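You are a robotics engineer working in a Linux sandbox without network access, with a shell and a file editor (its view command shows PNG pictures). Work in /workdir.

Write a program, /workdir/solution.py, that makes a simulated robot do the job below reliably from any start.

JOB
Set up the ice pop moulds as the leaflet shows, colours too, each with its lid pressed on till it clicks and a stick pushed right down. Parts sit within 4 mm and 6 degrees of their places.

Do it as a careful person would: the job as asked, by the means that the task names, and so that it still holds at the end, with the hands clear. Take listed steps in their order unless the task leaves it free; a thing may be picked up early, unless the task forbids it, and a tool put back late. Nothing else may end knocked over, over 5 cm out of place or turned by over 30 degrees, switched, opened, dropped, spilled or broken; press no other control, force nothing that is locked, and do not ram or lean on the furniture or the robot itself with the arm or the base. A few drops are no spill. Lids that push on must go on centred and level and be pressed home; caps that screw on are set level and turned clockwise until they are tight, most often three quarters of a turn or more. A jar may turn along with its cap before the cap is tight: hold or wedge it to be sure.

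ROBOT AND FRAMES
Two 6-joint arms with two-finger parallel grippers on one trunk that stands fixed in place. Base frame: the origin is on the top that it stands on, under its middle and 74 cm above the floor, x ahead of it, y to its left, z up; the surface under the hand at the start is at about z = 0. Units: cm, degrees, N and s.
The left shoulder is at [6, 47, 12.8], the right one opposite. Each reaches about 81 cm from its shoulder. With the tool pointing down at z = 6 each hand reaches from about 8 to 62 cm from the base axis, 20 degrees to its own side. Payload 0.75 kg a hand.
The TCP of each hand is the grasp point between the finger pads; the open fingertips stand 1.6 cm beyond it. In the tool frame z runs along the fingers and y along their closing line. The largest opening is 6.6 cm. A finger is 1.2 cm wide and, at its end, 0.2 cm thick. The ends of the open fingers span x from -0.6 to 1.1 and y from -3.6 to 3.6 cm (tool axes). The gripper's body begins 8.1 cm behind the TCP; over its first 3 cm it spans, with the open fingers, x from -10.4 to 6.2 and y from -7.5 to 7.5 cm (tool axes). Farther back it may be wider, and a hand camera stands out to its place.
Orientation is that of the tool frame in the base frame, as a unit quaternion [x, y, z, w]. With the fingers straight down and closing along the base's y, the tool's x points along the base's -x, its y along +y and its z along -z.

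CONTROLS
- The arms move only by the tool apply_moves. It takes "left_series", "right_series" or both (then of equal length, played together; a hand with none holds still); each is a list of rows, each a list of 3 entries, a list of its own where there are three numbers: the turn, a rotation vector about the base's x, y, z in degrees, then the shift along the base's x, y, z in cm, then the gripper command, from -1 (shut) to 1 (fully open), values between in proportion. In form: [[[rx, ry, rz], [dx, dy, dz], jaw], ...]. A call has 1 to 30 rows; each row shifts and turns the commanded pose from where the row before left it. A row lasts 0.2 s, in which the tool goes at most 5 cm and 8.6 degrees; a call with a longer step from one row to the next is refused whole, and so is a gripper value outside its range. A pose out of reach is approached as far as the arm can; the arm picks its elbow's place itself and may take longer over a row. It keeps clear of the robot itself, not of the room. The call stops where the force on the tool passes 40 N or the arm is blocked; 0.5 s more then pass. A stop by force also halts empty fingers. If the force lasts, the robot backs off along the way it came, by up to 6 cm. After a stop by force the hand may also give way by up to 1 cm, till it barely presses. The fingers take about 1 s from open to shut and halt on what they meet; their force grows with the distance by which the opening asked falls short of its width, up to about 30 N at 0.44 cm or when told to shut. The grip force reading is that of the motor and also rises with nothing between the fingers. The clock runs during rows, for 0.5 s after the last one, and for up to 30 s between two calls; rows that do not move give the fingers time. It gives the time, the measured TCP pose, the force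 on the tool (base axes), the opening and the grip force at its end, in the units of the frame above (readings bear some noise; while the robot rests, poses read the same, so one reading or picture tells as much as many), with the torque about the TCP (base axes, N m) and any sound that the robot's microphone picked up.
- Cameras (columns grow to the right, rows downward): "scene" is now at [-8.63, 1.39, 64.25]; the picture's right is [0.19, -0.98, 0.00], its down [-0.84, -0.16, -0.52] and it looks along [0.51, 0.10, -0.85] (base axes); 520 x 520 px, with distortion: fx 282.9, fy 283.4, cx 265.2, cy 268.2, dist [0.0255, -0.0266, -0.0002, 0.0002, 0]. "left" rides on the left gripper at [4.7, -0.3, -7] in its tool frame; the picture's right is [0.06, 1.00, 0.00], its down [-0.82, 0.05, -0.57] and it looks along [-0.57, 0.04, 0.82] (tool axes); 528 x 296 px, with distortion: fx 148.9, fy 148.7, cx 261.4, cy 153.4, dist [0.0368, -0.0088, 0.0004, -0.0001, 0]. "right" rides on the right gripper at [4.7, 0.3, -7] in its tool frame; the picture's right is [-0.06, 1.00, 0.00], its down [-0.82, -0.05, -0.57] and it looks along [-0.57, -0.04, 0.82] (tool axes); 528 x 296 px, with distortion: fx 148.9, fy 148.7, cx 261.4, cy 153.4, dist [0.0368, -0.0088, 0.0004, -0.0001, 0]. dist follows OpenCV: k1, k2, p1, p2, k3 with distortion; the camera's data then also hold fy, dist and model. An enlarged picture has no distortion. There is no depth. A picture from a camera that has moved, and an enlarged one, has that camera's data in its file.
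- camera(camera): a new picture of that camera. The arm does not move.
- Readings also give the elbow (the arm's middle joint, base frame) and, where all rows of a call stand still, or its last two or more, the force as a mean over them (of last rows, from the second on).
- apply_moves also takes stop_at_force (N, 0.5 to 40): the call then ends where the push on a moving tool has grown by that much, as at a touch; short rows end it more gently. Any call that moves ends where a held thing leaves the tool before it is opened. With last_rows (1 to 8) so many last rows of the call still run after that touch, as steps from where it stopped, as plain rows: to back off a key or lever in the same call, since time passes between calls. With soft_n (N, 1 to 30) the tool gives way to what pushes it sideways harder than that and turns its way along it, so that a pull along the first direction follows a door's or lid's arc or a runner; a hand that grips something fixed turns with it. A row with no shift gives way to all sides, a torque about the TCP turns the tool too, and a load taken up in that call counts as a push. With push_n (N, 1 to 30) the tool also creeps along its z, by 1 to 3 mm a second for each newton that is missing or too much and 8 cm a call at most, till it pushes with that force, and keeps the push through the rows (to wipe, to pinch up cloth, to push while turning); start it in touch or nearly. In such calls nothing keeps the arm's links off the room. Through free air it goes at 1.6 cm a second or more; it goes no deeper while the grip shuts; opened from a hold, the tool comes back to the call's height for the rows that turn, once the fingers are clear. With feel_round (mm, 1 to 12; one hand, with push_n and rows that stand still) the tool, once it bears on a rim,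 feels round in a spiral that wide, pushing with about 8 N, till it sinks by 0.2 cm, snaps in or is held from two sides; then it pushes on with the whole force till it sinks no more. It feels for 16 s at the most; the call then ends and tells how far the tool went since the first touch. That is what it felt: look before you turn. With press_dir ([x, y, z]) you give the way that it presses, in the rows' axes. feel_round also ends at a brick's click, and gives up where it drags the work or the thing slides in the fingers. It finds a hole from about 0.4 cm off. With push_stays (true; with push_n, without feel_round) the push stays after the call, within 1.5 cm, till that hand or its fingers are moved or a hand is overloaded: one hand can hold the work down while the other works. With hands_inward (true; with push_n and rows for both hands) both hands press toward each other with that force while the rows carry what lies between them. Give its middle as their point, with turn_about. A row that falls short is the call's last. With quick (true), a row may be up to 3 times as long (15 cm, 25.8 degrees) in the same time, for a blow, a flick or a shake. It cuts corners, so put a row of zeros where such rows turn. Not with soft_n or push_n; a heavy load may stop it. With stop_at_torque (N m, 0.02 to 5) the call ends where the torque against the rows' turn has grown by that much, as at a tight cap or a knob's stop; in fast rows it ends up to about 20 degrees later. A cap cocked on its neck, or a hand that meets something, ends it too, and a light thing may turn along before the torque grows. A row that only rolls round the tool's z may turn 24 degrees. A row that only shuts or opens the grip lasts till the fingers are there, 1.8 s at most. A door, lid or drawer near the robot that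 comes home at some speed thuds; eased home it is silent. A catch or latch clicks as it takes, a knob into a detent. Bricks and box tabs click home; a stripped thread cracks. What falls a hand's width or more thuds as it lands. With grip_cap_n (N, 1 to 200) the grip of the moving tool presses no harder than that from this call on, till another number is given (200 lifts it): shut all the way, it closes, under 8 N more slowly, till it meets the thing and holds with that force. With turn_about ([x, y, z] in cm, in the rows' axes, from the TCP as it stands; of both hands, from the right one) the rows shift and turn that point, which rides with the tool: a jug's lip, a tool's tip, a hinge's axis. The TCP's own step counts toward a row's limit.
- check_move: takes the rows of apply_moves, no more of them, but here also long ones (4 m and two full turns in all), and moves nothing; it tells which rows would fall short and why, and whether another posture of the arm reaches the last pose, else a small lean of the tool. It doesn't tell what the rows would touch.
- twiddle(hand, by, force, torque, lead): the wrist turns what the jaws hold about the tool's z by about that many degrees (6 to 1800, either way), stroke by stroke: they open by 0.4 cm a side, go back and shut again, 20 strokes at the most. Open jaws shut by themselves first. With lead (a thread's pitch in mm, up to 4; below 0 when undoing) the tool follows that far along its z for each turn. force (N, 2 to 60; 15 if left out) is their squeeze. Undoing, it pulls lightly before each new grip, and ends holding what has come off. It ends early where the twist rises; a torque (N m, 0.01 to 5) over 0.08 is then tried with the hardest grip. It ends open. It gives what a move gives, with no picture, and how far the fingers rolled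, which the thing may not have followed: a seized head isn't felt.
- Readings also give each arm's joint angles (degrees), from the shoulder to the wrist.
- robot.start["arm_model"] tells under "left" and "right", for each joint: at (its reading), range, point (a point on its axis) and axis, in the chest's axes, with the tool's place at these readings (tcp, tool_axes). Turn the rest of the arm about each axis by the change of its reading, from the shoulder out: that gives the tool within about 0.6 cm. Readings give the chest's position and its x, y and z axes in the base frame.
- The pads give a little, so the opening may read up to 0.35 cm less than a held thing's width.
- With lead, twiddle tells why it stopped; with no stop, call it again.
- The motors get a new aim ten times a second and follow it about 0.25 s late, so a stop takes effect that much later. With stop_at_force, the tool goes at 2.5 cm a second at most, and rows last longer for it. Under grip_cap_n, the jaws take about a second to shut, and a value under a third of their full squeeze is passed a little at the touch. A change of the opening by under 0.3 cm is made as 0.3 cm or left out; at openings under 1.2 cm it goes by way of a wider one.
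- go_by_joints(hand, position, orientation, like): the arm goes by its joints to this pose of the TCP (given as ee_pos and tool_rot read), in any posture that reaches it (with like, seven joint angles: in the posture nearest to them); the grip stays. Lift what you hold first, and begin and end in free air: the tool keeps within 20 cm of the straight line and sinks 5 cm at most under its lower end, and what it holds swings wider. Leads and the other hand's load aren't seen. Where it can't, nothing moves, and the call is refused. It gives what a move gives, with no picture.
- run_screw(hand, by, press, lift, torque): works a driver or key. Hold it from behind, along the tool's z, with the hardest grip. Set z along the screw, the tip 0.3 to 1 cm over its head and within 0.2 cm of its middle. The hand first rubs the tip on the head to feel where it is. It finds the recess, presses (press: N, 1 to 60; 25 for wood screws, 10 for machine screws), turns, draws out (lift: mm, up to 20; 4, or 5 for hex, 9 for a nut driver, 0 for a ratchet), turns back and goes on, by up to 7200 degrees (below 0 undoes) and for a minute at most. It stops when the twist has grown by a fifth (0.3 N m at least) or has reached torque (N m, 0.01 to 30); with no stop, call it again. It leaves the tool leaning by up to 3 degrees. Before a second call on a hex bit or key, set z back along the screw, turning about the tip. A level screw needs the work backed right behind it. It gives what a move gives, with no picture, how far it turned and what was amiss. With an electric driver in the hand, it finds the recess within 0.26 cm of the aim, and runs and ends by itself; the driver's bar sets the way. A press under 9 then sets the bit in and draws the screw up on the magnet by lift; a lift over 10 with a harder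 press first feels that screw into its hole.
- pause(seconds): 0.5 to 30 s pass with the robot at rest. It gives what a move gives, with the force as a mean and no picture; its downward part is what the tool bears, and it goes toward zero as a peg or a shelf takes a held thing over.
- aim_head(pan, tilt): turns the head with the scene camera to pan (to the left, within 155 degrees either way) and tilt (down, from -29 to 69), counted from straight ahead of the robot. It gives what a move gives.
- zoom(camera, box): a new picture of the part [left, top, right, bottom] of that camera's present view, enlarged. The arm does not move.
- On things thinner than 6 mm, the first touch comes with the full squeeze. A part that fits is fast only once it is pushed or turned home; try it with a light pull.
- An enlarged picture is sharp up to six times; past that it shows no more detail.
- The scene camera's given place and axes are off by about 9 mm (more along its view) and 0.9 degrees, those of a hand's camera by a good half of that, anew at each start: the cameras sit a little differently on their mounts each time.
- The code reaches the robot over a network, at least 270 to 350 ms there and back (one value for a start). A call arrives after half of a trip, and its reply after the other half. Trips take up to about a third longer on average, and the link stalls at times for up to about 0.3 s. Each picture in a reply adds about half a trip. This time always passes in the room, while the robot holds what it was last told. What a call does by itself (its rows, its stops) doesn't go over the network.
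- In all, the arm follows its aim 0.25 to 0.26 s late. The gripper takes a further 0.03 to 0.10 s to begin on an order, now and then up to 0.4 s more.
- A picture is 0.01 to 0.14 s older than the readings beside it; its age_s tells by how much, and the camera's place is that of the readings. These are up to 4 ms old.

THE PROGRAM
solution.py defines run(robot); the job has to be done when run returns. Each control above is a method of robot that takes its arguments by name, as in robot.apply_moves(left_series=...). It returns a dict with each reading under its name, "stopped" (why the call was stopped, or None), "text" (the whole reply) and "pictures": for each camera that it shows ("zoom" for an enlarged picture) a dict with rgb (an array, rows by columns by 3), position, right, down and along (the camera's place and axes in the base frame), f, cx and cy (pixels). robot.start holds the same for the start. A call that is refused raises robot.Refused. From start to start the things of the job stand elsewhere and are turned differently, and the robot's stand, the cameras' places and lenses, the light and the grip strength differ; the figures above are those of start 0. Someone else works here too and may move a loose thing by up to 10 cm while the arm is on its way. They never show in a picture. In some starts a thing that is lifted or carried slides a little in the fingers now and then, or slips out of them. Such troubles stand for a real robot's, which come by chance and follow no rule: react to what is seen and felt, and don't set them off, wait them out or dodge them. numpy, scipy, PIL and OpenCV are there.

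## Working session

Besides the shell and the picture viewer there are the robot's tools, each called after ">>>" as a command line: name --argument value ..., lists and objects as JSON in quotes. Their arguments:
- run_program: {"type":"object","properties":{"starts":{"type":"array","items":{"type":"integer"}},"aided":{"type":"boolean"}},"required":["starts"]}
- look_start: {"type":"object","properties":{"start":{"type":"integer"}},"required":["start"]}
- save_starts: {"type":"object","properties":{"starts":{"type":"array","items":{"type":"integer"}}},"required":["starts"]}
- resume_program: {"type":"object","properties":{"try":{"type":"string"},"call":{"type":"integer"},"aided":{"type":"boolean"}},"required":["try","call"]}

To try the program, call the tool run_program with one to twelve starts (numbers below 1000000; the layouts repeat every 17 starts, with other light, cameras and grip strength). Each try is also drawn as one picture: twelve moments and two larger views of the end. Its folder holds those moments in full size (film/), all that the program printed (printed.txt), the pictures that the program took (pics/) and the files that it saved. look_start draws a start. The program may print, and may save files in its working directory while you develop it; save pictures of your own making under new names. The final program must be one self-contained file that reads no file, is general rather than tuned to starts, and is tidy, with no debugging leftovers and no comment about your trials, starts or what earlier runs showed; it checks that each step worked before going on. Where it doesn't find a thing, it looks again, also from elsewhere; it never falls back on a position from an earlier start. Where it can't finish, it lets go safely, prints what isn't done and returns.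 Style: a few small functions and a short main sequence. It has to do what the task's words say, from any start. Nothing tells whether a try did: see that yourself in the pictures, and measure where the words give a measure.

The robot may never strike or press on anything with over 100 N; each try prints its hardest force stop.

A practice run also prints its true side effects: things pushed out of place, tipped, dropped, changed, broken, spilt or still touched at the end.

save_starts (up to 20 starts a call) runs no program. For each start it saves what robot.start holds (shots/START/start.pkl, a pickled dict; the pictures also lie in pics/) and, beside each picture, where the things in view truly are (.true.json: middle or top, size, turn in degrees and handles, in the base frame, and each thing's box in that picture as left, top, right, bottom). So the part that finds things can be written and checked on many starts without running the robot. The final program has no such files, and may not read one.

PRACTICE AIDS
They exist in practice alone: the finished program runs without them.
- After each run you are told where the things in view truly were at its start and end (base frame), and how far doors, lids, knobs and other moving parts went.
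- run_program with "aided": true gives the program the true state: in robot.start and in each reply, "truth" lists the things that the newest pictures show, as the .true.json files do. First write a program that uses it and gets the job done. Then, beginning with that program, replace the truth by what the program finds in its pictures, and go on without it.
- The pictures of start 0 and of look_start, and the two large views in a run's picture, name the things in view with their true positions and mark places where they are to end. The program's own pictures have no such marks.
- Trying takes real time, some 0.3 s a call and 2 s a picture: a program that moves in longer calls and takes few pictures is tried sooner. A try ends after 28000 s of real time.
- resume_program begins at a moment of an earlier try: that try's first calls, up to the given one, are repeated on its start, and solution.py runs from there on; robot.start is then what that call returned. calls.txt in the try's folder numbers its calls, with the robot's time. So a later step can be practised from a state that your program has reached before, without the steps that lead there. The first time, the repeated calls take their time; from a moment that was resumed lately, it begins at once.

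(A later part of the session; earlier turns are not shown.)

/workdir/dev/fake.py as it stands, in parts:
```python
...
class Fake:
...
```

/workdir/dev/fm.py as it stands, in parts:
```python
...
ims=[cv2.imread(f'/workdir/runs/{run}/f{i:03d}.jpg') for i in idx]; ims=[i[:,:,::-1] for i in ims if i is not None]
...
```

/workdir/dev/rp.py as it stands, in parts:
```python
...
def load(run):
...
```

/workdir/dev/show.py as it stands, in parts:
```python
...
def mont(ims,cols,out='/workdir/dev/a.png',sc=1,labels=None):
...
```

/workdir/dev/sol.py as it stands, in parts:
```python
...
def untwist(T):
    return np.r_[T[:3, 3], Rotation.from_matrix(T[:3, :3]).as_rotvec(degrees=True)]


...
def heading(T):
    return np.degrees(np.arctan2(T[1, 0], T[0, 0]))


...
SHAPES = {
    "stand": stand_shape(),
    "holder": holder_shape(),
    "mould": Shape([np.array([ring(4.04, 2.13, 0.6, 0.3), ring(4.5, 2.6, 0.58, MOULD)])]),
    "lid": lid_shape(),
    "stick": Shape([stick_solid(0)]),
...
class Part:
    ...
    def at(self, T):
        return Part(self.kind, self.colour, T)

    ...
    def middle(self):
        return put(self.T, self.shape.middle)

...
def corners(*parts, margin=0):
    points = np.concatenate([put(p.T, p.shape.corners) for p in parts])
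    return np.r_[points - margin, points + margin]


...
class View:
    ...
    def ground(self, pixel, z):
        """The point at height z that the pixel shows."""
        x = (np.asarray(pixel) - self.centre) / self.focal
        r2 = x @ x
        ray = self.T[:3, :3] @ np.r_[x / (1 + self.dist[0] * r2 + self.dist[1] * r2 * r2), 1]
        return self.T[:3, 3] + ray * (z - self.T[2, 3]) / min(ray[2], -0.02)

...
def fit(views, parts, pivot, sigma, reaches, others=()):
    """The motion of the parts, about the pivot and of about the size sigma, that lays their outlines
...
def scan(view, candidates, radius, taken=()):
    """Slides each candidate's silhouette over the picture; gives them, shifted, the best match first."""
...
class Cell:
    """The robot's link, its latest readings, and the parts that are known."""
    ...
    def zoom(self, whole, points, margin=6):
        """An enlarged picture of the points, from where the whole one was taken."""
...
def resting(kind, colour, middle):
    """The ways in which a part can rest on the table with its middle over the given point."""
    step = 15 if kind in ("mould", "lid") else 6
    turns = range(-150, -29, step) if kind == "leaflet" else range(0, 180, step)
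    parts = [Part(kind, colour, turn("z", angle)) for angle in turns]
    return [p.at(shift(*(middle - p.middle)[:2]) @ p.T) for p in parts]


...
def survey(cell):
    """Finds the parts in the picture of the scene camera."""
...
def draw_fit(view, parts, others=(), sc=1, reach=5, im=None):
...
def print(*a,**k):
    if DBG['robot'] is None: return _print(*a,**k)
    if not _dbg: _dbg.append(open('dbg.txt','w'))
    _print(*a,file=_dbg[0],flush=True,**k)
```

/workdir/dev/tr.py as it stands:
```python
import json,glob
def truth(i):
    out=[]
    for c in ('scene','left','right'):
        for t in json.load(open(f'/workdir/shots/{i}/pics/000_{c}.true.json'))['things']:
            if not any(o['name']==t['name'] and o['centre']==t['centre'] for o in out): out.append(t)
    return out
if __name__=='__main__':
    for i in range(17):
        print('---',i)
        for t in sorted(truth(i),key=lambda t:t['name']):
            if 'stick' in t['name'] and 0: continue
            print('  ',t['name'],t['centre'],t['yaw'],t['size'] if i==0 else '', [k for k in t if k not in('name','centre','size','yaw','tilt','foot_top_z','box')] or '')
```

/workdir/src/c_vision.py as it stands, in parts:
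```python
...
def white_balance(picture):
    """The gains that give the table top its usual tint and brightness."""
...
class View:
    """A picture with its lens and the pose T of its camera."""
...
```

```bash
cd /workdir; cat src/g_hands.py; cat dev/build.sh dev/dbg.py dev/e7.py dev/fake.py
```

```text
# ---------------------------------------------------------------- choosing a grasp

Hold = collections.namedtuple("Hold", "height widths spare force lean")
HOLDS = {"holder": Hold(0.8, (0.8,), 2.7, 200, 15), "mould": Hold(MOULD - 1.7, (2.6, 4.5), 1.6, 12, 0),
         "lid": Hold(1.15, (1.3, 1.95), 1.6, 200, 0), "stick": Hold(STICK - 2.3, (0.2, 1.0), 1.6, 200, 0)}
ENTRY = {"holder": 1.1, "mould": 4.6, "lid": 0.6, "stick": 8.4}  # how far each part goes down into its seat
HALF_TURNS = [np.eye(4), turn("z", 180)]
Grasp = collections.namedtuple("Grasp", "T width cost")
Plan = collections.namedtuple("Plan", "cost arm part grasp goal")
NO_PLAN = Plan(np.inf, None, None, None, None)


def grasps(kind):
    """The tool's poses in the part's frame by which it can be held, the best first."""
    hold, found = HOLDS[kind], []
    offsets = (0, -1.8) if kind == "holder" else (0,)
    for (across, width), yaw, lean, x in itertools.product(enumerate(hold.widths), (0, 180), range(-30, 61, 5), offsets):
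        sine = np.sin(np.radians(lean))
        T = turn("z", yaw + 90 * across) @ pointing((x + 0.7 * sine, 0, hold.height + 0.7 * abs(sine)), 0, lean)
        found.append(Grasp(T @ shift(z=-TIP), width, across - x + ((lean - hold.lean) / 25) ** 2 + (lean < 0) * 0.2))
    return sorted(found, key=lambda grasp: grasp.cost)


def awkwardness(cell, arm, part, T, opening, rise):
    """The cost of a tool pose that is reached from straight above; infinite where it will not do."""
    ends = [T, shift(z=rise) @ T]
    if not all(arm.reaches(end) for end in ends):
        return np.inf
    path = [arm.solve(end) for end in ends]
    room = clearance(cell, arm, path, [part], opening, 0.45).min()
    margin = min(np.minimum(q - LIMITS[0], LIMITS[1] - q).min() for q in path)
    stretch = ramp(min(q[2] for q in path), 45, 25)
    return np.inf if room < 0.4 else 1.5 * ramp(room, 1.0, 0.4) + ramp(margin, 12, 0) + stretch


def plan(cell, parts, goal, limit=np.inf):
    """The cheapest arm, part, grasp and way round that bring one of the parts to the goal."""
    best, kind = NO_PLAN._replace(cost=limit), parts[0].kind
    for grasp, arm, flip in itertools.product(grasps(kind), cell.arms, HALF_TURNS):
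        if grasp.cost >= best.cost:
            break
        cost = grasp.cost + awkwardness(cell, arm, None, goal @ flip @ grasp.T, grasp.width + 1, ENTRY[kind] + 2)
        for part in parts if cost < best.cost else ():
            total = cost + awkwardness(cell, arm, part, part.T @ grasp.T, grasp.width + HOLDS[kind].spare, 4.5)
            if total < best.cost:
                best = Plan(total, arm, part, grasp, goal @ flip)
    return best if best.arm else NO_PLAN


def free_spots(cell, part):
    """Places on the table with room for the part and a hand, those that suit both arms first."""
    points = np.mgrid[12:50:3, -36:37:3, 9:10].reshape(3, -1).T.astype(float)
    others = [p for p in cell.parts + cell.fixtures if p is not part]
    room = distances(points * [1, 1, 0] + [0, 0, 1], others, table=False) - norm(part.shape.corners[:, :2], axis=1).max()
    far = np.max([norm(points - arm.shoulder, axis=1) for arm in cell.arms], axis=0)
    order = np.argsort(far - 2 * np.minimum(room, 5))
    return [shift(*points[i, :2]) @ turn("z", 90) for i in order if room[i] > 1.5][:12]


def plan_relay(cell, parts, goal, limit):
    """The first leg of the cheapest way to the goal that puts the part down on the table in between."""
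    best = NO_PLAN._replace(cost=limit)
    for spot in free_spots(cell, parts[0]):
        second = plan(cell, [parts[0].at(spot)], goal, best.cost - 1)
        first = plan(cell, parts, spot, best.cost - 1 - second.cost)
        if first.arm:
            best = first._replace(cost=first.cost + second.cost + 1)
    return best if best.arm else NO_PLAN


# ---------------------------------------------------------------- taking, seating and letting go

def regard(cell, arm, views):
    """Measures how the held part lies in the fingers."""
    part, tool = arm.held, arm.tool(arm.seen_from)
    part.T = tool @ arm.grip
    if not track(views, [part], [0.3, 0.1, 0.3, 1, 4, 1], cell.parts, tool, 0.45):
        raise Trouble(f"the {part} is not in the fingers as it was")
    arm.grip = inv(tool) @ part.T


def pick(cell, arm, part, grasp):
    hold = HOLDS[part.kind]
    arm.opening = grasp.width + hold.spare
    if part.kind == "stick":
        looks = [(4.5, 5, [0.3, 0.3, 0.05, 1.5, 1.5, 2])]
    else:
        looks = [(4.5, 0, [0.6, 0.6, 0.1, 0.5, 0.5, 5]), (2.6, 0, [0.2, 0.2, 0.1, 0.5, 0.5, 2])]
    for height, aside, sigma in looks:
        travel(cell, arm, arm.solve(shift(z=height) @ part.T @ grasp.T @ shift(y=aside)))
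        if not track([arm.look(corners(part, margin=1))], [part], sigma, cell.parts):
            raise Trouble(f"the {part} is not where it was")
    if aside:
        arm.settle(shift(z=3.5) @ part.T @ grasp.T, 0.2)
    arm.follow(arm.line(shift(z=0.7) @ part.T @ grasp.T))
    arm.settle(part.T @ grasp.T, 0.15)
    width = arm.jaws(0, grip_cap_n=hold.force)
    if width > grasp.width + 0.2:
        arm.follow(arm.line(shift(z=0.2) @ arm.tool()))
        width = arm.jaws(0)
    print("   width", width, arm.reading("force"), untwist(inv(part.T @ grasp.T) @ arm.tool()))
    if not max(grasp.width - 0.4, 0.04) < width < grasp.width + 0.2:
        raise Trouble(f"the fingers missed the {part}")
    arm.held, arm.grip = part, inv(arm.tool()) @ part.T
    arm.follow(arm.line(shift(z=4) @ arm.tool(), 0.6))
    regard(cell, arm, [arm.look(corners(part))])


def let_go(arm):
    arm.jaws(arm.reading("grip_width") + 1.1)
    arm.held = None
    arm.follow(arm.line(shift(z=4) @ arm.tool()))


def set_down(cell, arm, spot):
    part = arm.held
    travel(cell, arm, arm.solve(shift(z=2) @ spot @ inv(arm.grip)))
    regard(cell, arm, [arm.look(corners(part))])
    arm.follow(arm.line(shift(z=0.6) @ spot @ inv(arm.grip)))
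    arm.press(3)
    part.T = upright(part.T)
    let_go(arm)


def register(cell, view, seat):
    """Fits the assembly to a picture of the surroundings of the seat."""
    if not track([view], cell.assembly(), [0.3, 0.3, 0.15, 0.2, 0.2, 0.8], cell.parts, seat, 0.45):
        raise Trouble("the holder is not where it was")


def surroundings(seat, height):
    return put(seat, list(itertools.product((-4.5, 4.5), (-4.5, 4.5), (0, height))))


def compare(cell, arm, support, offset):
    """Measures the held part and its seat in the same pictures."""
    part, seat = arm.held, support.T @ offset
    if part.kind == "holder":
        return regard(cell, arm, [arm.look()])
    views = [arm.look(np.r_[surroundings(seat @ shift(z=ENTRY[part.kind]), 0), corners(part)])]
    register(cell, views[0], seat)
    if part.kind == "stick":
        track(views, [support], [0.1, 0.1, 0.03, 0.3, 0.3, 1], cell.parts)
        side = cell.zoom(cell.overview, corners(part, support, margin=1.5))
        mark = support.at(support.T)
        if track([side], [mark], [0.2, 0.2, 0, 0, 0, 0], [p for p in cell.parts if p is not support], least=0.7):
            side.T = support.T @ inv(mark.T) @ side.T
            views.append(side)
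    regard(cell, arm, views)


def lower(cell, arm, support, offset):
    """Brings the held part over its seat and down into it; tells whether it went in."""
    entry = ENTRY[arm.held.kind]

    def over(height):
        return shift(z=height) @ support.T @ offset @ inv(arm.grip)

    def error():
        return untwist(inv(support.T @ offset) @ arm.held.T)

    travel(cell, arm, arm.solve(over(entry + 1.6)))
    for height in (1.1, 0.5):
        compare(cell, arm, support, offset)
        arm.follow(arm.line(over(entry + height), 0.4))
    for _ in range(3):
        if norm(error()[:2]) > 0.13:
            arm.follow(arm.line(over(entry + 0.4), 0.4))
    print("   over", error())
    for height, force, step in [(max(entry - 0.8, 0.2), 5, 0.2)] + [(h, 10, 0.5) for h in np.arange(0.3, entry - 1, 2)[::-1]]:
        free = arm.feel(over(height), force, step)
        print("   down", height, free, error(), arm.reading("force"))
        if not free and error()[2] > 0.6:
            return False
    return True


def press_home(cell, arm, seat):
    """Pushes the held part down; tells whether it is home."""
    part, cell.heard = arm.held, ""
    for force in {"lid": (10, 16, 21, 26, 30, 30), "stick": (6, 12)}.get(part.kind, (3,)):
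        arm.press(force)
        print("   press", force, untwist(inv(seat) @ part.T), arm.reading("force"), cell.heard)
        if "snap" in cell.heard:
            return True
        if part.kind == "lid" and (part.T - seat)[2, 3] > 0.45:
            return False
    return part.kind != "lid" and abs(part.T - seat)[2, 3] < 0.35


def inspect(cell, arm, part, support, offset):
    """Checks that the part that was let go sits in its seat."""
    part.T = support.T @ offset
    view = arm.look(None if part.kind == "holder" else np.r_[surroundings(part.T @ shift(z=ENTRY[part.kind]), 0)])
    if part.kind != "holder":
        register(cell, view, part.T)
        part.T = support.T @ offset
    seen = track([view], [part], [0.15, 0.15, 0.1, 1, 1, 2], cell.parts)
    error = untwist(inv(support.T @ offset) @ part.T)
    print("   inspect", seen, error)
    if not seen or norm(error[:3]) > 0.4 or norm(error[3:]) > 5:
        raise Trouble(f"the {part} does not sit in its place")
    part.T = support.T @ offset @ upright(twist(error))
    part.placed = True


def seat_part(cell, arm, support, offset):
    part = arm.held
    for _ in range(3):
        if lower(cell, arm, support, offset) and press_home(cell, arm, support.T @ offset):
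            let_go(arm)
            return inspect(cell, arm, part, support, offset)
        arm.follow(arm.line(shift(z=ENTRY[part.kind] + 1.6 - (part.T - support.T @ offset)[2, 3]) @ arm.tool(), 0.5))
    raise Trouble(f"the {part} does not go into its place")


def fetch(cell, kind, colour, support, offset):
    """Gets a loose part into a hand that can seat it; gives the arm and the way round it goes."""
    for _ in range(3):
        parts, goal = [p for p in cell.all(kind, False) if p.colour == colour], support.T @ offset
        if not parts:
            raise Trouble(f"no {colour} {kind} is to be seen")
        direct = plan(cell, parts, goal)
        relay = plan_relay(cell, parts, goal, direct.cost - 0.7) if kind != "stick" else NO_PLAN
        chosen = relay if relay.arm else direct
        if not chosen.arm:
            raise Trouble(f"no hand can bring a {colour} {kind} to its place")
        print("plan", chosen.part, chosen.arm.name, "direct", direct.cost, "relay", relay.cost, chosen.grasp.width, chosen.grasp.cost)
        if kind == "holder":
            travel(cell, chosen.arm, chosen.arm.solve(shift(z=7) @ chosen.goal @ chosen.grasp.T))
            flip = inv(support.T) @ chosen.goal
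            if not track([chosen.arm.look()], [support], [0.5, 0.5, 0.1, 0.2, 0.2, 2], cell.parts):
                raise Trouble("the stand is not where it was")
            chosen = chosen._replace(goal=support.T @ flip)
        pick(cell, chosen.arm, chosen.part, chosen.grasp)
        if chosen is not relay:
            return chosen.arm, inv(support.T) @ chosen.goal
        set_down(cell, chosen.arm, chosen.goal)
    raise Trouble(f"the {colour} {kind} does not get within reach")


def mount(cell, kind, colour, support, offset):
    """Puts a loose part of that kind and colour into the seat at the offset from the support."""
    arm, offset = fetch(cell, kind, colour, support, offset)
    part = arm.held
    seat_part(cell, arm, support, offset)
    return part


# ---------------------------------------------------------------- the job

def read_leaflet(cell):
    """The colours of the back row and of the front row, each from left to right."""
    sheet, rows = cell.one("leaflet").T @ SHEET, []
    for left in (0.5, 10.3):
        x, y = np.meshgrid(np.arange(left, left + 9.5, 0.1), np.arange(0.5, 7.5, 0.1))
        points = put(sheet, np.stack([x, y, 0 * x], -1))
        view = cell.zoom(cell.overview, points.reshape(-1, 3))
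        panel = cv2.remap(view.rgb, view.pixels(points).astype(np.float32), None, cv2.INTER_LINEAR)
        strength = (1 - panel.min(2) / (panel.max(2) + 1)) ** 6
        weights = {c: (likeness(panel, c) * strength).sum(0) for c in COLOURS}
        if min(w.sum() for w in weights.values()) < 2:
            raise Trouble("the leaflet cannot be read")
        print({c: (round(w.sum(), 1), gaussian_filter1d(w, 4).argmax()) for c, w in weights.items()})
        rows.append(sorted(COLOURS, key=lambda c: gaussian_filter1d(weights[c], 4).argmax()))
    return rows


def farthest_first(items, place, arm):
    return sorted(items, key=lambda item: -norm(place(item) - arm.shoulder))


def assemble(cell, rows):
    stand, (left, right) = cell.one("stand"), cell.arms
    holder = mount(cell, "holder", "blue", stand, shift(z=SHOULDER))
    stand.placed = True
    if holder.T[1, 0] > 0:
        holder.T = holder.T @ turn("z", 180)
    for colours, slots in zip(rows, (SLOTS[:3], SLOTS[3:])):
        for colour, slot in farthest_first(zip(colours, slots), lambda pair: put(holder.T, [*pair[1], 0]), left):
            mount(cell, "mould", colour, holder, shift(*slot, FLOOR - SHOULDER))
    for mould in farthest_first(cell.all("mould", True), lambda p: p.middle, right):
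        mount(cell, "lid", "white", mould, shift(z=6.6))
    for lid in farthest_first(cell.all("lid", True), lambda p: p.middle, right):
        mount(cell, "stick", "wood", lid, shift(z=-6.25))
#!/bin/bash
# build.sh extra...: all of src plus development files
cd /workdir; cat src/*.py > dev/sol.py; for f in "$@"; do cat dev/$f >> dev/sol.py; done; cp dev/sol.py solution.py; python3 -m py_compile solution.py && wc -l solution.py
# ---------------------------------------------------------------- development only
import pickle, time, os
np.set_printoptions(precision=2, suppress=True, linewidth=200)
class Spy:
    def __init__(s, robot):
        s.r, s.start, s.Refused, s.log, s.tag, s.state, s.n = robot, robot.start, robot.Refused, [], '', robot.start, 0
    def __getattr__(s, name):
        def call(**kw):
            z = getattr(s.r, name)(**kw); s.n += 1
            if 'time' in z: s.state = z
            if name=='apply_moves' and ('heard' in z['text'] or z['stopped']): print('   !! c',s.n,z['stopped'],{k:v for k,v in z.items() if 'hear' in k or 'sound' in k},z['text'].split('head pan')[1].split('\n')[1:])
            if z.get('truth'): s.truth = z['truth']
            if name in ('camera', 'zoom'):
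                s.log.append(dict(n=s.n, tag=s.tag, cam=kw['camera'], box=kw.get('box'), pic=list(z['pictures'].values())[0], truth=z.get('truth'),
                    state={k: v for k, v in s.state.items() if k not in ('pictures', 'text', 'truth', 'arm_model')}))
            return z
        return call
    def save(s): pickle.dump(s.log, open('log.pkl', 'wb')); pickle.dump(FITS, open('fits.pkl','wb'))
def draw(view, parts, others=(), sc=1, col=(0,255,255)):
    im = cv2.resize(np.clip(view.rgb,0,255).astype(np.uint8), None, fx=sc, fy=sc, interpolation=cv2.INTER_CUBIC)
    for p in parts:
        for x, y in outline(view, p, others, 150)[1]:
            cv2.circle(im, (int(round(((x+.5)*sc-.5)*16)), int(round(((y+.5)*sc-.5)*16))), 10, col, -1, cv2.LINE_AA, 4)
    return im
def draw_fit(view, parts, others=(), sc=1, reach=5, im=None):
    if im is None: im = cv2.resize(np.clip(view.rgb,0,255).astype(np.uint8), None, fx=sc, fy=sc, interpolation=cv2.INTER_CUBIC)
    def dot(p,c): cv2.circle(im, (int(round(((p[0]+.5)*sc-.5)*16)), int(round(((p[1]+.5)*sc-.5)*16))), 14, c, -1, cv2.LINE_AA, 4)
    for p in parts:
        P,u,d=outline(view,p,others,140)
        if not len(P): continue
        o,f,fr=find_edges(view,u,d,p.colour,reach)
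        for i in range(len(u)):
            dot(u[i],(0,255,255) if f[i] and abs(o[i])<1.2 else (255,255,0) if f[i] else (255,0,255) if fr[i] else (90,90,90))
            if f[i] and abs(o[i])>=1.2: dot(u[i]+d[i]*o[i],(255,0,0))
    return im
def crop(im,view,parts,sc,size):
    u=np.concatenate([view.pixels(put(p.T,p.shape.corners)) for p in parts]); c=(u.min(0)+u.max(0))/2*sc
    return cv2.getRectSubPix(im,(size,size),(float(c[0]),float(c[1])))
FITS={}
_init=View.__init__
def _vinit(v,picture,gains,camera=None):
    _init(v,picture,gains,camera); v.gains=gains; v.n=DBG['robot'].n if DBG['robot'] else 0
View.__init__=_vinit
_fit=fit; DBG=dict(on=False,n=0,tag='',robot=None)
_track=track
def track(views,parts,sigma,others=(),pivot=None,least=.55):
    before=[p.T.copy() for p in parts]; pv=(parts[0].T if pivot is None else pivot).copy(); shares=[]
    global fit
    def spy(*a,**k):
        r=_fit(*a,**k); shares.append((r.share if r.count>=20 else 0,r.count)); return r
    fit=spy
    try: ok=_track(views,parts,sigma,others,pivot,least)
    finally: fit=_fit
    if DBG['robot']:
        x=untwist(inv(pv)@parts[0].T@inv(before[0])@pv); oth=[o for o in others if o not in parts]; sh,n=max(shares); DBG['n']+=1
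        ims=[draw_fit(v,parts,oth+list(parts),1) for v in views]; ims=[cv2.resize(i,None,fx=296/i.shape[0],fy=296/i.shape[0],interpolation=cv2.INTER_AREA) for i in ims]; im=np.hstack(ims)
        cv2.putText(im,f"{DBG['n']} c{DBG['robot'].n} {parts[0].kind} {sh:.2f} {n}",(3,14),0,.5,(255,255,0),1); cv2.imwrite(f"f{DBG['n']:03d}.jpg",im[:,:,::-1],[1,88])
        d=lambda p,T=None:(p.kind,p.colour,(p.T if T is None else T).copy())
        FITS[DBG['n']]=dict(views=[(v.n,v.T.copy(),v.gains) for v in views],parts=[d(p,T) for p,T in zip(parts,before)],pivot=pv,sigma=sigma,others=[d(o) for o in oth],share=sh,count=n,ok=ok,least=least,tag=DBG['robot'].tag)
        print(f"   fit#{DBG['n']} c{DBG['robot'].n} {parts[0].kind}x{len(parts)} {'ok' if ok else 'FAILED'} {sh:.2f} n {n} tries {len(shares)}",x)
    return ok
def start_debug(robot):
    robot=Spy(robot); DBG['robot']=robot; return robot
def tell_truth(robot,kind,near=None):
    ts=[t for t in getattr(robot,'truth',[]) if kind in t['name']]
    if near is not None: ts=sorted(ts,key=lambda t:norm(np.array(t['centre'])-near))[:1]
    for t in ts: print('   TRUTH',t['name'],t['centre'],t['yaw'],t.get('tilt'))
_print=print; _dbg=[]
def print(*a,**k):
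    if DBG['robot'] is None: return _print(*a,**k)
    if not _dbg: _dbg.append(open('dbg.txt','w'))
    _print(*a,file=_dbg[0],flush=True,**k)
_mount=mount
def mount(cell,kind,colour,support,offset):
    r=DBG['robot']; r.tag=kind; print('MOUNT',colour,kind,'c',r.n,'t',cell.readings['time'])
    p=_mount(cell,kind,colour,support,offset); return p
def run(robot):
    robot=start_debug(robot); cell=Cell(robot); t0=time.process_time()
    try:
        clear_view(cell); robot.tag='survey'; whole=survey(cell)
        for p in cell.parts: print(p,p.T[:3,3],round(heading(p.T),1))
        cv2.imwrite('survey.png',draw(whole,cell.parts,cell.parts,2)[:,:,::-1])
        rows=read_leaflet(cell); print(rows)
        robot.tag='cal'
        for arm in cell.arms[::-1]: calibrate(cell,arm)
        assemble(cell,rows)
        for arm in cell.arms: park(cell,arm)
        _print('DONE')
    except Trouble as e:
        print('TROUBLE',e); _print('TROUBLE',e)
        try:
            cell.picture('left'); cell.picture('right'); cell.scene()
        except Exception: pass
    finally: print('cpu',time.process_time()-t0); robot.save()
from rp import *
from tr import truth
class Fake:
    def __init__(s,run,tag='survey'):
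        L=pickle.load(open(f'/workdir/runs/{run}/log.pkl','rb')); s.src=[l['pic'] for l in L if l['tag']==tag and l['cam']=='scene']
        s.s=int(run.split('start')[1]); s.start=pickle.load(open(f'/workdir/shots/{s.s%17}/start.pkl','rb')); s.n=0
        s.start['pictures']['scene']=s.src[0]
    def camera(s,camera): return dict(pictures={camera:s.src[0]})
    def zoom(s,camera,box):
        s.n+=1; w=s.src[0]; k=520/(box[2]-box[0]); p=dict(w,f=w['f']*k,cx=(w['cx']-box[0])*k,cy=(w['cy']-box[1])*k); p.pop('dist'); p.pop('fy')
        v=View(p,1); y,x=np.mgrid[:520,:520]; P=put(v.T,np.stack([(x-p['cx'])/p['f'],(y-p['cy'])/p['f'],0*x+1],-1)*50); im=np.zeros((520,520,3),np.uint8)
        for q in sorted(s.src,key=lambda q:q['f']):
            sv=View(q,1); u=sv.pixels(P).astype(np.float32); m=sv.shows(u,1)
            if m.any(): im[m]=cv2.remap(q['rgb'],u,None,cv2.INTER_CUBIC)[m]
        return dict(pictures=dict(zoom=dict(p,rgb=im)))
def mapcheck(cell,s):
    tr=truth(s%17); A=[];B=[]
    for p in cell.parts:
        key={'holder':'holder','stand':'stand','mould':p.colour,'lid':'lid','stick':'pop stick'}.get(p.kind); c=[t for t in tr if key and key in t['name']]
        if c:
            t=min(c,key=lambda t:norm(p.T[:2,3]-t['centre'][:2]))
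            if norm(p.T[:2,3]-t['centre'][:2])<3: A.append(p.T[:2,3]);B.append(t['centre'][:2])
    A,B=np.array(A),np.array(B); a,b=A-A.mean(0),B-B.mean(0); u,_,v=np.linalg.svd(a.T@b); e=norm(a@u@v-b,axis=1)
    return f"n {len(A)} rms {np.sqrt((e**2).mean()):.2f} max {e.max():.2f} scale {norm(a)/norm(b):.3f}"
if __name__=='__main__':
    ims=[]
    for run in sys.argv[1:]:
        r=Fake(run); cell=Cell(r); t=time.process_time()
        try: w=survey(cell)
        except Trouble as e: print(e); w=cell.overview
        print(run,mapcheck(cell,r.s),dict(collections.Counter(p.kind for p in cell.parts)),untwist(cell.scene_error),'zooms',r.n,round(time.process_time()-t,1)); ims.append(draw(w,cell.parts,cell.parts,1.3)[100:560])
    mont(ims,3)
```

```bash
cd /workdir/dev; nproc; time python3 fake.py 008_start6 013_start7 013_start12 008_start13 009_start15 013_start16
```

```text
2
008_start6 n 16 rms 0.11 max 0.21 scale 0.999 {'holder': 1, 'leaflet': 1, 'stand': 1, 'mould': 6, 'lid': 6, 'rack': 1, 'stick': 6} [-0.   -0.24 -0.4   0.84  0.12 -0.08] zooms 18 12.3
013_start7 n 16 rms 0.08 max 0.16 scale 1.000 {'holder': 1, 'leaflet': 1, 'stand': 1, 'mould': 6, 'lid': 6, 'rack': 1, 'stick': 6} [-0.    0.21  0.38  0.41  0.39 -0.22] zooms 16 11.8
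013_start12 n 16 rms 0.80 max 3.02 scale 0.996 {'holder': 1, 'leaflet': 1, 'stand': 1, 'mould': 6, 'lid': 6, 'rack': 1, 'stick': 6} [-0.   -0.21 -0.37 -0.56  0.09 -0.05] zooms 17 11.8
the row is not to be seen
008_start13 n 10 rms 0.07 max 0.13 scale 1.000 {'holder': 1, 'leaflet': 1, 'stand': 1, 'mould': 6, 'lid': 6} [ 0.    0.24  0.6  -0.63 -0.69  0.26] zooms 17 11.0
009_start15 n 16 rms 0.10 max 0.25 scale 1.001 {'holder': 1, 'leaflet': 1, 'stand': 1, 'mould': 6, 'lid': 6, 'rack': 1, 'stick': 6} [-0.   -0.11 -0.21 -0.46  0.46 -0.21] zooms 16 10.2
013_start16 n 16 rms 0.20 max 0.36 scale 1.005 {'holder': 1, 'leaflet': 1, 'stand': 1, 'mould': 6, 'lid': 4, 'rack': 1, 'stick': 6} [ 0.   -0.49 -2.42 -0.17  0.15 -0.09] zooms 17 13.8
real	1m11.980s
user	1m9.834s
sys	0m2.195s
```

View /workdir/dev/a.png

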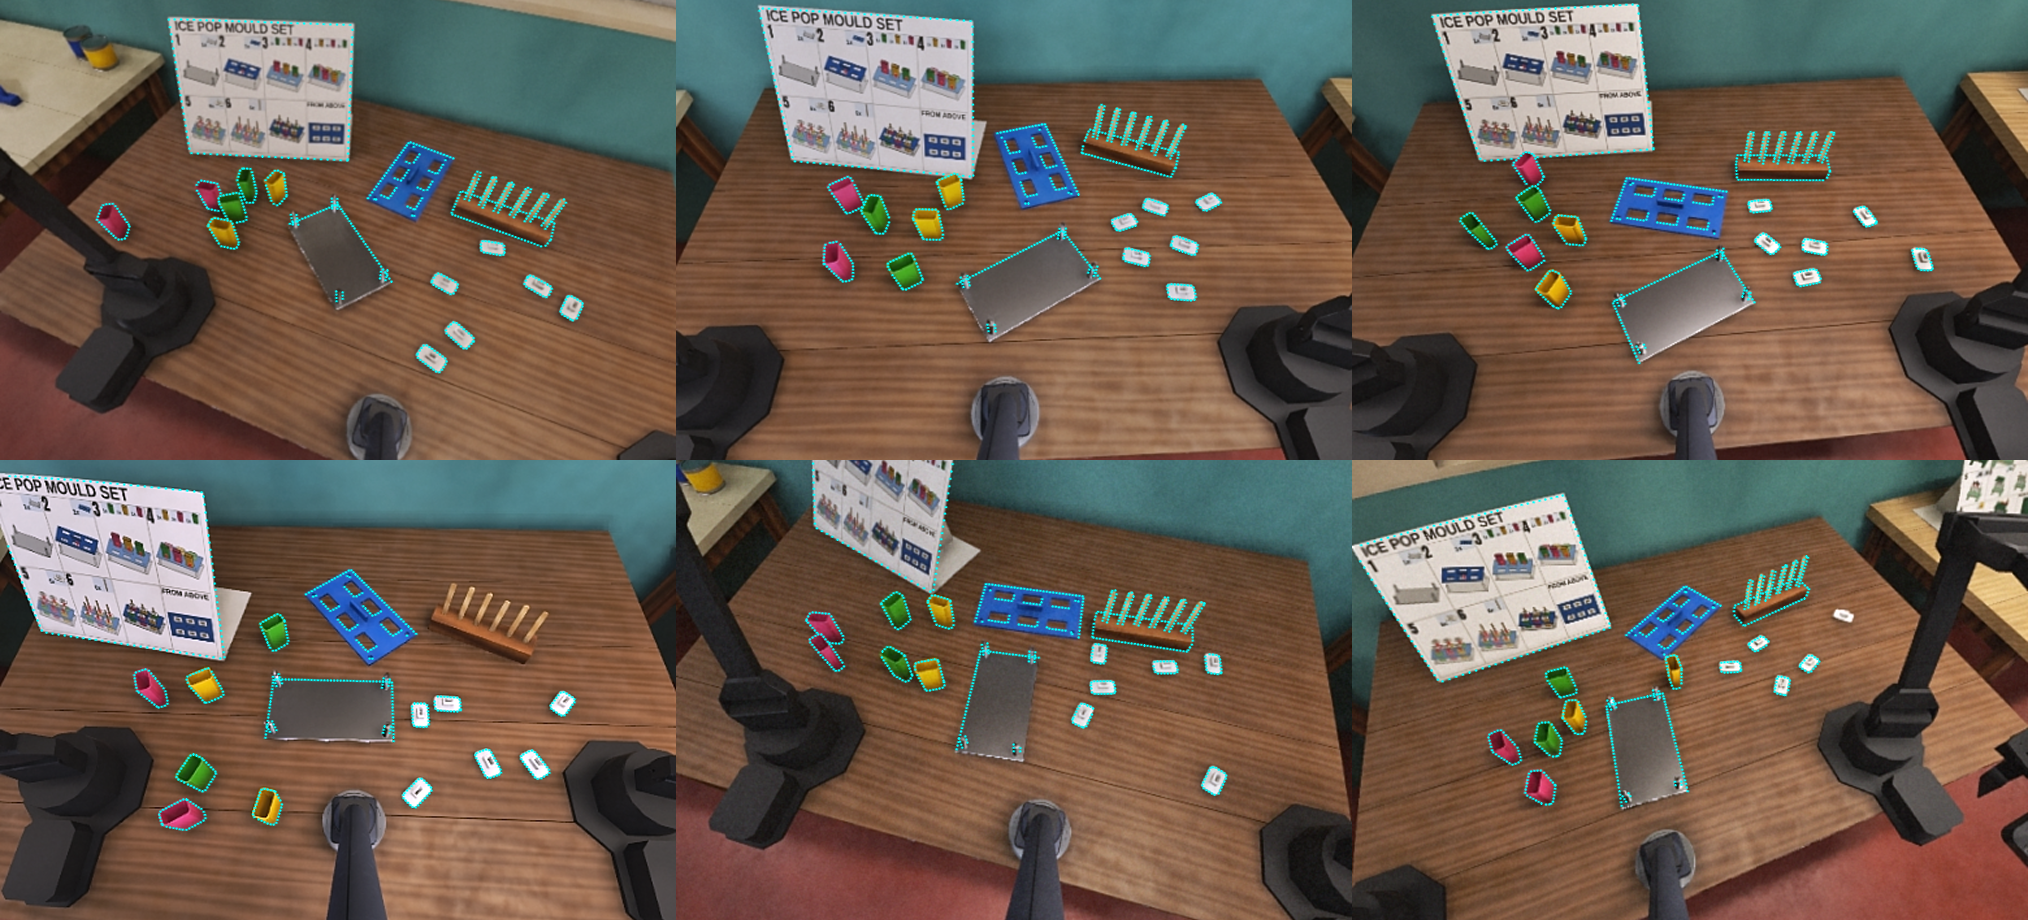

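```bash
cd /workdir/dev; cat rp.py tr.py fm.py; cat > s13.py <<'E'
from fake import *
import sol
run=sys.argv[1]
r=Fake(run); cell=Cell(r)
_id=sol.identify; ims=[]
def ident(cell,whole,kind,colour,pixel,extent,sigma):
    p=_id(cell,whole,kind,colour,pixel,extent,sigma)
    if kind in sys.argv[2:]:
        print(kind,pixel,extent,p and (p.T[:3,3],heading(p.T)))
        guesses = resting(kind, colour, whole.ground(pixel, SHAPES[kind].middle[2]))
        view = cell.zoom(whole, corners(*guesses))
        radius = 0.4 * max(extent[2:]) * view.focal[0] / whole.focal[0]
        for guess in scan(view, guesses, radius, [q for q in cell.parts])[:3]:
            found = fit([view], [guess], guess.T, sigma, (14, 9, 9) if kind == "row" else (14, 9, 5, 3, 3), cell.parts)
            print('  ',guess.T[:3,3],heading(guess.T),found.share,found.count,untwist(inv(guess.T)@found.motion@guess.T))
            ims.append(draw_fit(view,[guess.at(found.motion@guess.T)],[],1,9))
    return p
sol.identify=ident
try: survey(cell)
except Trouble as e: print(e)
for p in cell.parts: print(p,p.T[:3,3],round(heading(p.T),1))
for t in truth(r.s%17): 
    if 'stick' in t['name'] or 'rack' in t['name']: print(t['name'],t['centre'],t['yaw'])
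mont(ims[:6],3)
E
python3 s13.py 008_start13 row | grep -v -e mould -e lid; cp a.png b.png; python3 s13.py 013_start12 row
```

```text
import sys; sys.path.insert(0,'/workdir/dev')
from sol import *
import sol
from show import mont
def load(run):
    L={l['n']:l for l in pickle.load(open(f'/workdir/runs/{run}/log.pkl','rb'))}
    F=pickle.load(open(f'/workdir/runs/{run}/fits.pkl','rb')); out={}
    for k,f in F.items():
        views=[]
        for n,T,g in f['views']:
            v=View(L[n]['pic'],g); v.T=T; v.cam=L[n]['cam']; v.truth=L[n]['truth']; views.append(v)
        out[k]=dict(f,views=views,parts=[Part(*p) for p in f['parts']],others=[Part(*p) for p in f['others']],k=k,run=run)
    return out
def redo(f,sigma=None,least=None):
    parts=[Part(p.kind,p.colour,p.T) for p in f['parts']]; others=[Part(p.kind,p.colour,p.T) for p in f['others']]
    sol._track(f['views'],parts,f['sigma'] if sigma is None else sigma,others,f['pivot'],0 if least is None else least)
    r=sol._fit(f['views'],parts,f['pivot'],[1e-4]*6,[int(2*min(f['views'][0].focal[0],700)/300+2)],others)
    return r,parts,others
def pic(f,r,moved,others,sc=1,i=0):
    im=draw_fit(f['views'][i],moved,others+moved,sc); cv2.putText(im,f"{f['run'][9:]}:{f['k']} {r.share:.2f} {r.count}",(3,14),0,.5,(255,255,0),1); return im
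exec(open('/workdir/dev/df.py').read())
import json,glob
def truth(i):
    out=[]
    for c in ('scene','left','right'):
        for t in json.load(open(f'/workdir/shots/{i}/pics/000_{c}.true.json'))['things']:
            if not any(o['name']==t['name'] and o['centre']==t['centre'] for o in out): out.append(t)
    return out
if __name__=='__main__':
    for i in range(17):
        print('---',i)
        for t in sorted(truth(i),key=lambda t:t['name']):
            if 'stick' in t['name'] and 0: continue
            print('  ',t['name'],t['centre'],t['yaw'],t['size'] if i==0 else '', [k for k in t if k not in('name','centre','size','yaw','tilt','foot_top_z','box')] or '')
import sys,cv2,glob
from show import mont
run=sys.argv[1]; cols=int(sys.argv[2]); sc=float(sys.argv[3]); idx=[]
for a in sys.argv[4:]:
    if '-' in a: lo,hi=a.split('-'); idx+=range(int(lo),int(hi)+1)
    else: idx.append(int(a))
ims=[cv2.imread(f'/workdir/runs/{run}/f{i:03d}.jpg') for i in idx]; ims=[i[:,:,::-1] for i in ims if i is not None]
if len({i.shape for i in ims})>1: ims=[cv2.resize(i,None,fx=296/i.shape[0],fy=296/i.shape[0],interpolation=cv2.INTER_AREA) if 0 else i for i in ims]
mont(ims,cols,sc=sc)
row [380.45 191.01] (np.int32(345), np.int32(175), np.int32(75), np.int32(37)) None
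   [ 41.27 -26.84   0.  ] 66.0 0.458955223880597 123 [ 0.06  0.08 -0.08 -0.01  0.02 -0.03]
   [ 41.43 -26.86   0.  ] 59.99999999999999 0.4200743494423792 113 [ 0.01  0.2   0.08 -0.01 -0.03  1.49]
   [ 41.11 -26.82   0.  ] 72.0 0.4200743494423792 113 [ 0.15  0.14  0.2  -0.01  0.   -1.74]
row [380.45 191.01] (np.int32(345), np.int32(175), np.int32(75), np.int32(37)) None
   [ 39.65 -25.54  -0.  ] 66.0 0.4868913857677903 130 [-0.01  0.22 -0.   -0.    0.    1.01]
   [ 39.49 -25.52   0.  ] 72.0 0.4681647940074906 125 [ 0.04  0.11  0.   -0.   -0.   -2.6 ]
   [ 39.81 -25.56   0.  ] 59.99999999999999 0.4868913857677903 130 [-0.09  0.45 -0.   -0.   -0.    1.76]
the row is not to be seen
blue holder [44.58  0.37  0.  ] 38.8
white leaflet [34.75 49.26  0.  ] -97.5
steel stand [20.86  5.25  0.  ] 90.7
ice pop stick [42.8, -17.9, 6.3] -114.0
ice pop stick [41.6, -21.1, 6.3] -114.0
ice pop stick [40.2, -24.2, 6.3] -114.0
ice pop stick [38.6, -27.2, 6.3] -114.0
ice pop stick [37.4, -30.4, 6.3] -114.0
ice pop stick [36.0, -33.5, 6.3] -114.0
row [334.82 186.97] (np.int32(303), np.int32(178), np.int32(67), np.int32(20)) (array([ 50.05, -26.59,   0.02]), np.float64(83.70839385281245))
   [ 50.19 -26.68   0.  ] 84.0 0.933579335793358 253 [ 0.08  0.15  0.02 -0.02  0.08 -0.29]
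   [ 50.69 -26.8    0.  ] 78.0 0.8592592592592593 232 [-0.04  0.   -0.31  0.02  0.05  2.82]
   [ 51.35 -27.08   0.  ] 72.0 0.7296296296296296 197 [-0.03 -0.16 -0.37  0.02  0.01  4.7 ]
blue holder [41.19  0.25  0.  ] 74.4
white leaflet [59.92 24.52  0.  ] -89.8
steel stand [17.98 -0.84  0.  ] 112.3
pink mould [29.8  28.77  0.  ] 125.5
pink mould [51.71 31.29  0.  ] 148.1
green mould [41.79 28.86  0.  ] 131.3
green mould [35.87 39.    0.  ] 39.6
yellow mould [34.28 20.78  0.  ] 78.9
yellow mould [21.28 22.55  0.  ] 149.3
white lid [ 27.55 -28.97   0.  ] 71.3
white lid [ 20.76 -25.59   0.  ] 96.3
white lid [ 29.27 -19.33   0.  ] 38.6
white lid [ 39.15 -19.62   0.  ] 91.0
white lid [ 22.53 -49.82   0.  ] -7.9
white lid [ 34.07 -41.91   0.  ] 16.2
brown rack [ 49.34 -26.58   0.  ] 84.0
wood stick [ 48.46 -35.03   0.6 ] 84.0
wood stick [ 48.81 -31.65   0.6 ] 84.0
wood stick [ 49.17 -28.27   0.6 ] 84.0
wood stick [ 49.52 -24.89   0.6 ] 84.0
wood stick [ 49.87 -21.5    0.6 ] 84.0
wood stick [ 50.23 -18.12   0.6 ] 84.0
ice pop stick [50.6, -16.5, 6.3] -95.0
ice pop stick [50.6, -19.9, 6.3] -95.0
ice pop stick [50.3, -23.3, 6.3] -95.0
ice pop stick [49.7, -26.6, 6.3] -95.0
ice pop stick [49.7, -30.1, 6.3] -95.0
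ice pop stick [49.3, -33.4, 6.3] -95.0
```

View /workdir/dev/b.png

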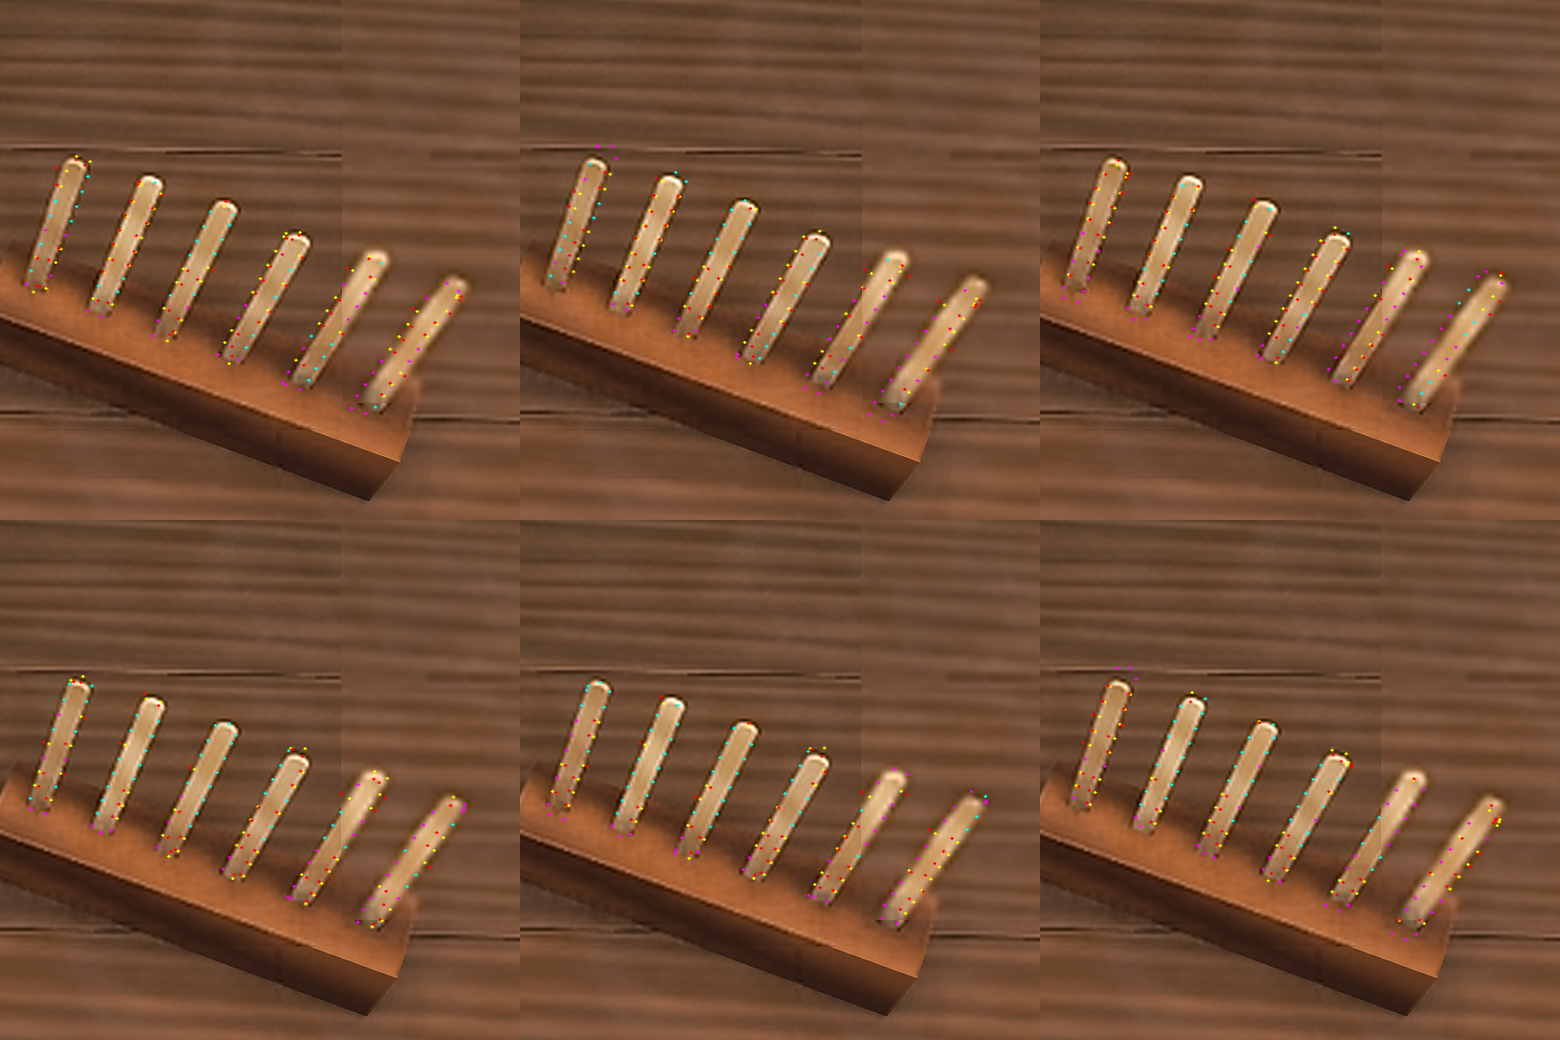

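```bash
cd /workdir/dev; cat > s14.py <<'E'
from fake import *
import glob
def hsv(rgb): return cv2.cvtColor(np.float32(rgb)[None]/255,cv2.COLOR_RGB2HSV)[0]
for i in range(17):
    st=pickle.load(open(f'/workdir/shots/{i}/start.pkl','rb')); p=st['pictures']['scene']; g=white_balance(p); v=View(p,g)
    tr=[t for t in json.load(open(f'/workdir/shots/{i}/pics/000_scene.true.json'))['things'] if t['name']=='ice pop stick']
    px=[]
    for t in tr:
        l,u,r,b=[int(x) for x in t['box']]; c=v.rgb[max(u,0):b+1,max(l,0):r+1].reshape(-1,3); 
        if len(c)>20: px.append(c[np.argsort(-c[:,1])[:len(c)//6]])
    if not px: continue
    h=hsv(np.concatenate(px)); print(i,len(tr),g,'hue',np.percentile(h[:,0],[10,50,90]),'s',np.percentile(h[:,1],[10,50,90]),'v',np.percentile(h[:,2],[10,50,90]))
E
sed -i '1a import json' s14.py; python3 s14.py; ls ../runs ../shots
```

```text
0 6 [1.09 1.09 1.07] hue [29.86 31.97 34.5 ] s [0.44 0.5  0.54] v [0.63 0.7  0.81]
1 6 [1.11 1.06 1.12] hue [27.47 30.36 33.24] s [0.35 0.42 0.48] v [0.66 0.77 0.86]
2 6 [1.21 1.21 1.21] hue [29.19 33.25 35.76] s [0.38 0.45 0.5 ] v [0.51 0.73 0.83]
3 6 [1.5  1.44 1.53] hue [29.04 31.   32.75] s [0.34 0.38 0.44] v [0.76 0.85 0.95]
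../runs:
002_start1
003_start0
004_start0
005_start0
006_start1
006_start2
006_start6
006_start9
007_start0
008_start0
008_start13
008_start15
008_start16
008_start6
009_start0
009_start1
009_start15
010_start1
010_start4
010_start7
011_start12
011_start3
012_start12
012_start3
013_start12
013_start16
013_start3
013_start7

../shots:
0
1
10
11
12
13
14
15
16
2
3
4
5
6
7
8
9Traceback (most recent call last):
  File "/workdir/dev/s14.py", line 10, in <module>
    l,u,r,b=[int(x) for x in t['box']]; c=v.rgb[max(u,0):b+1,max(l,0):r+1].reshape(-1,3);
                             ~^^^^^^^
KeyError: 'box'
```

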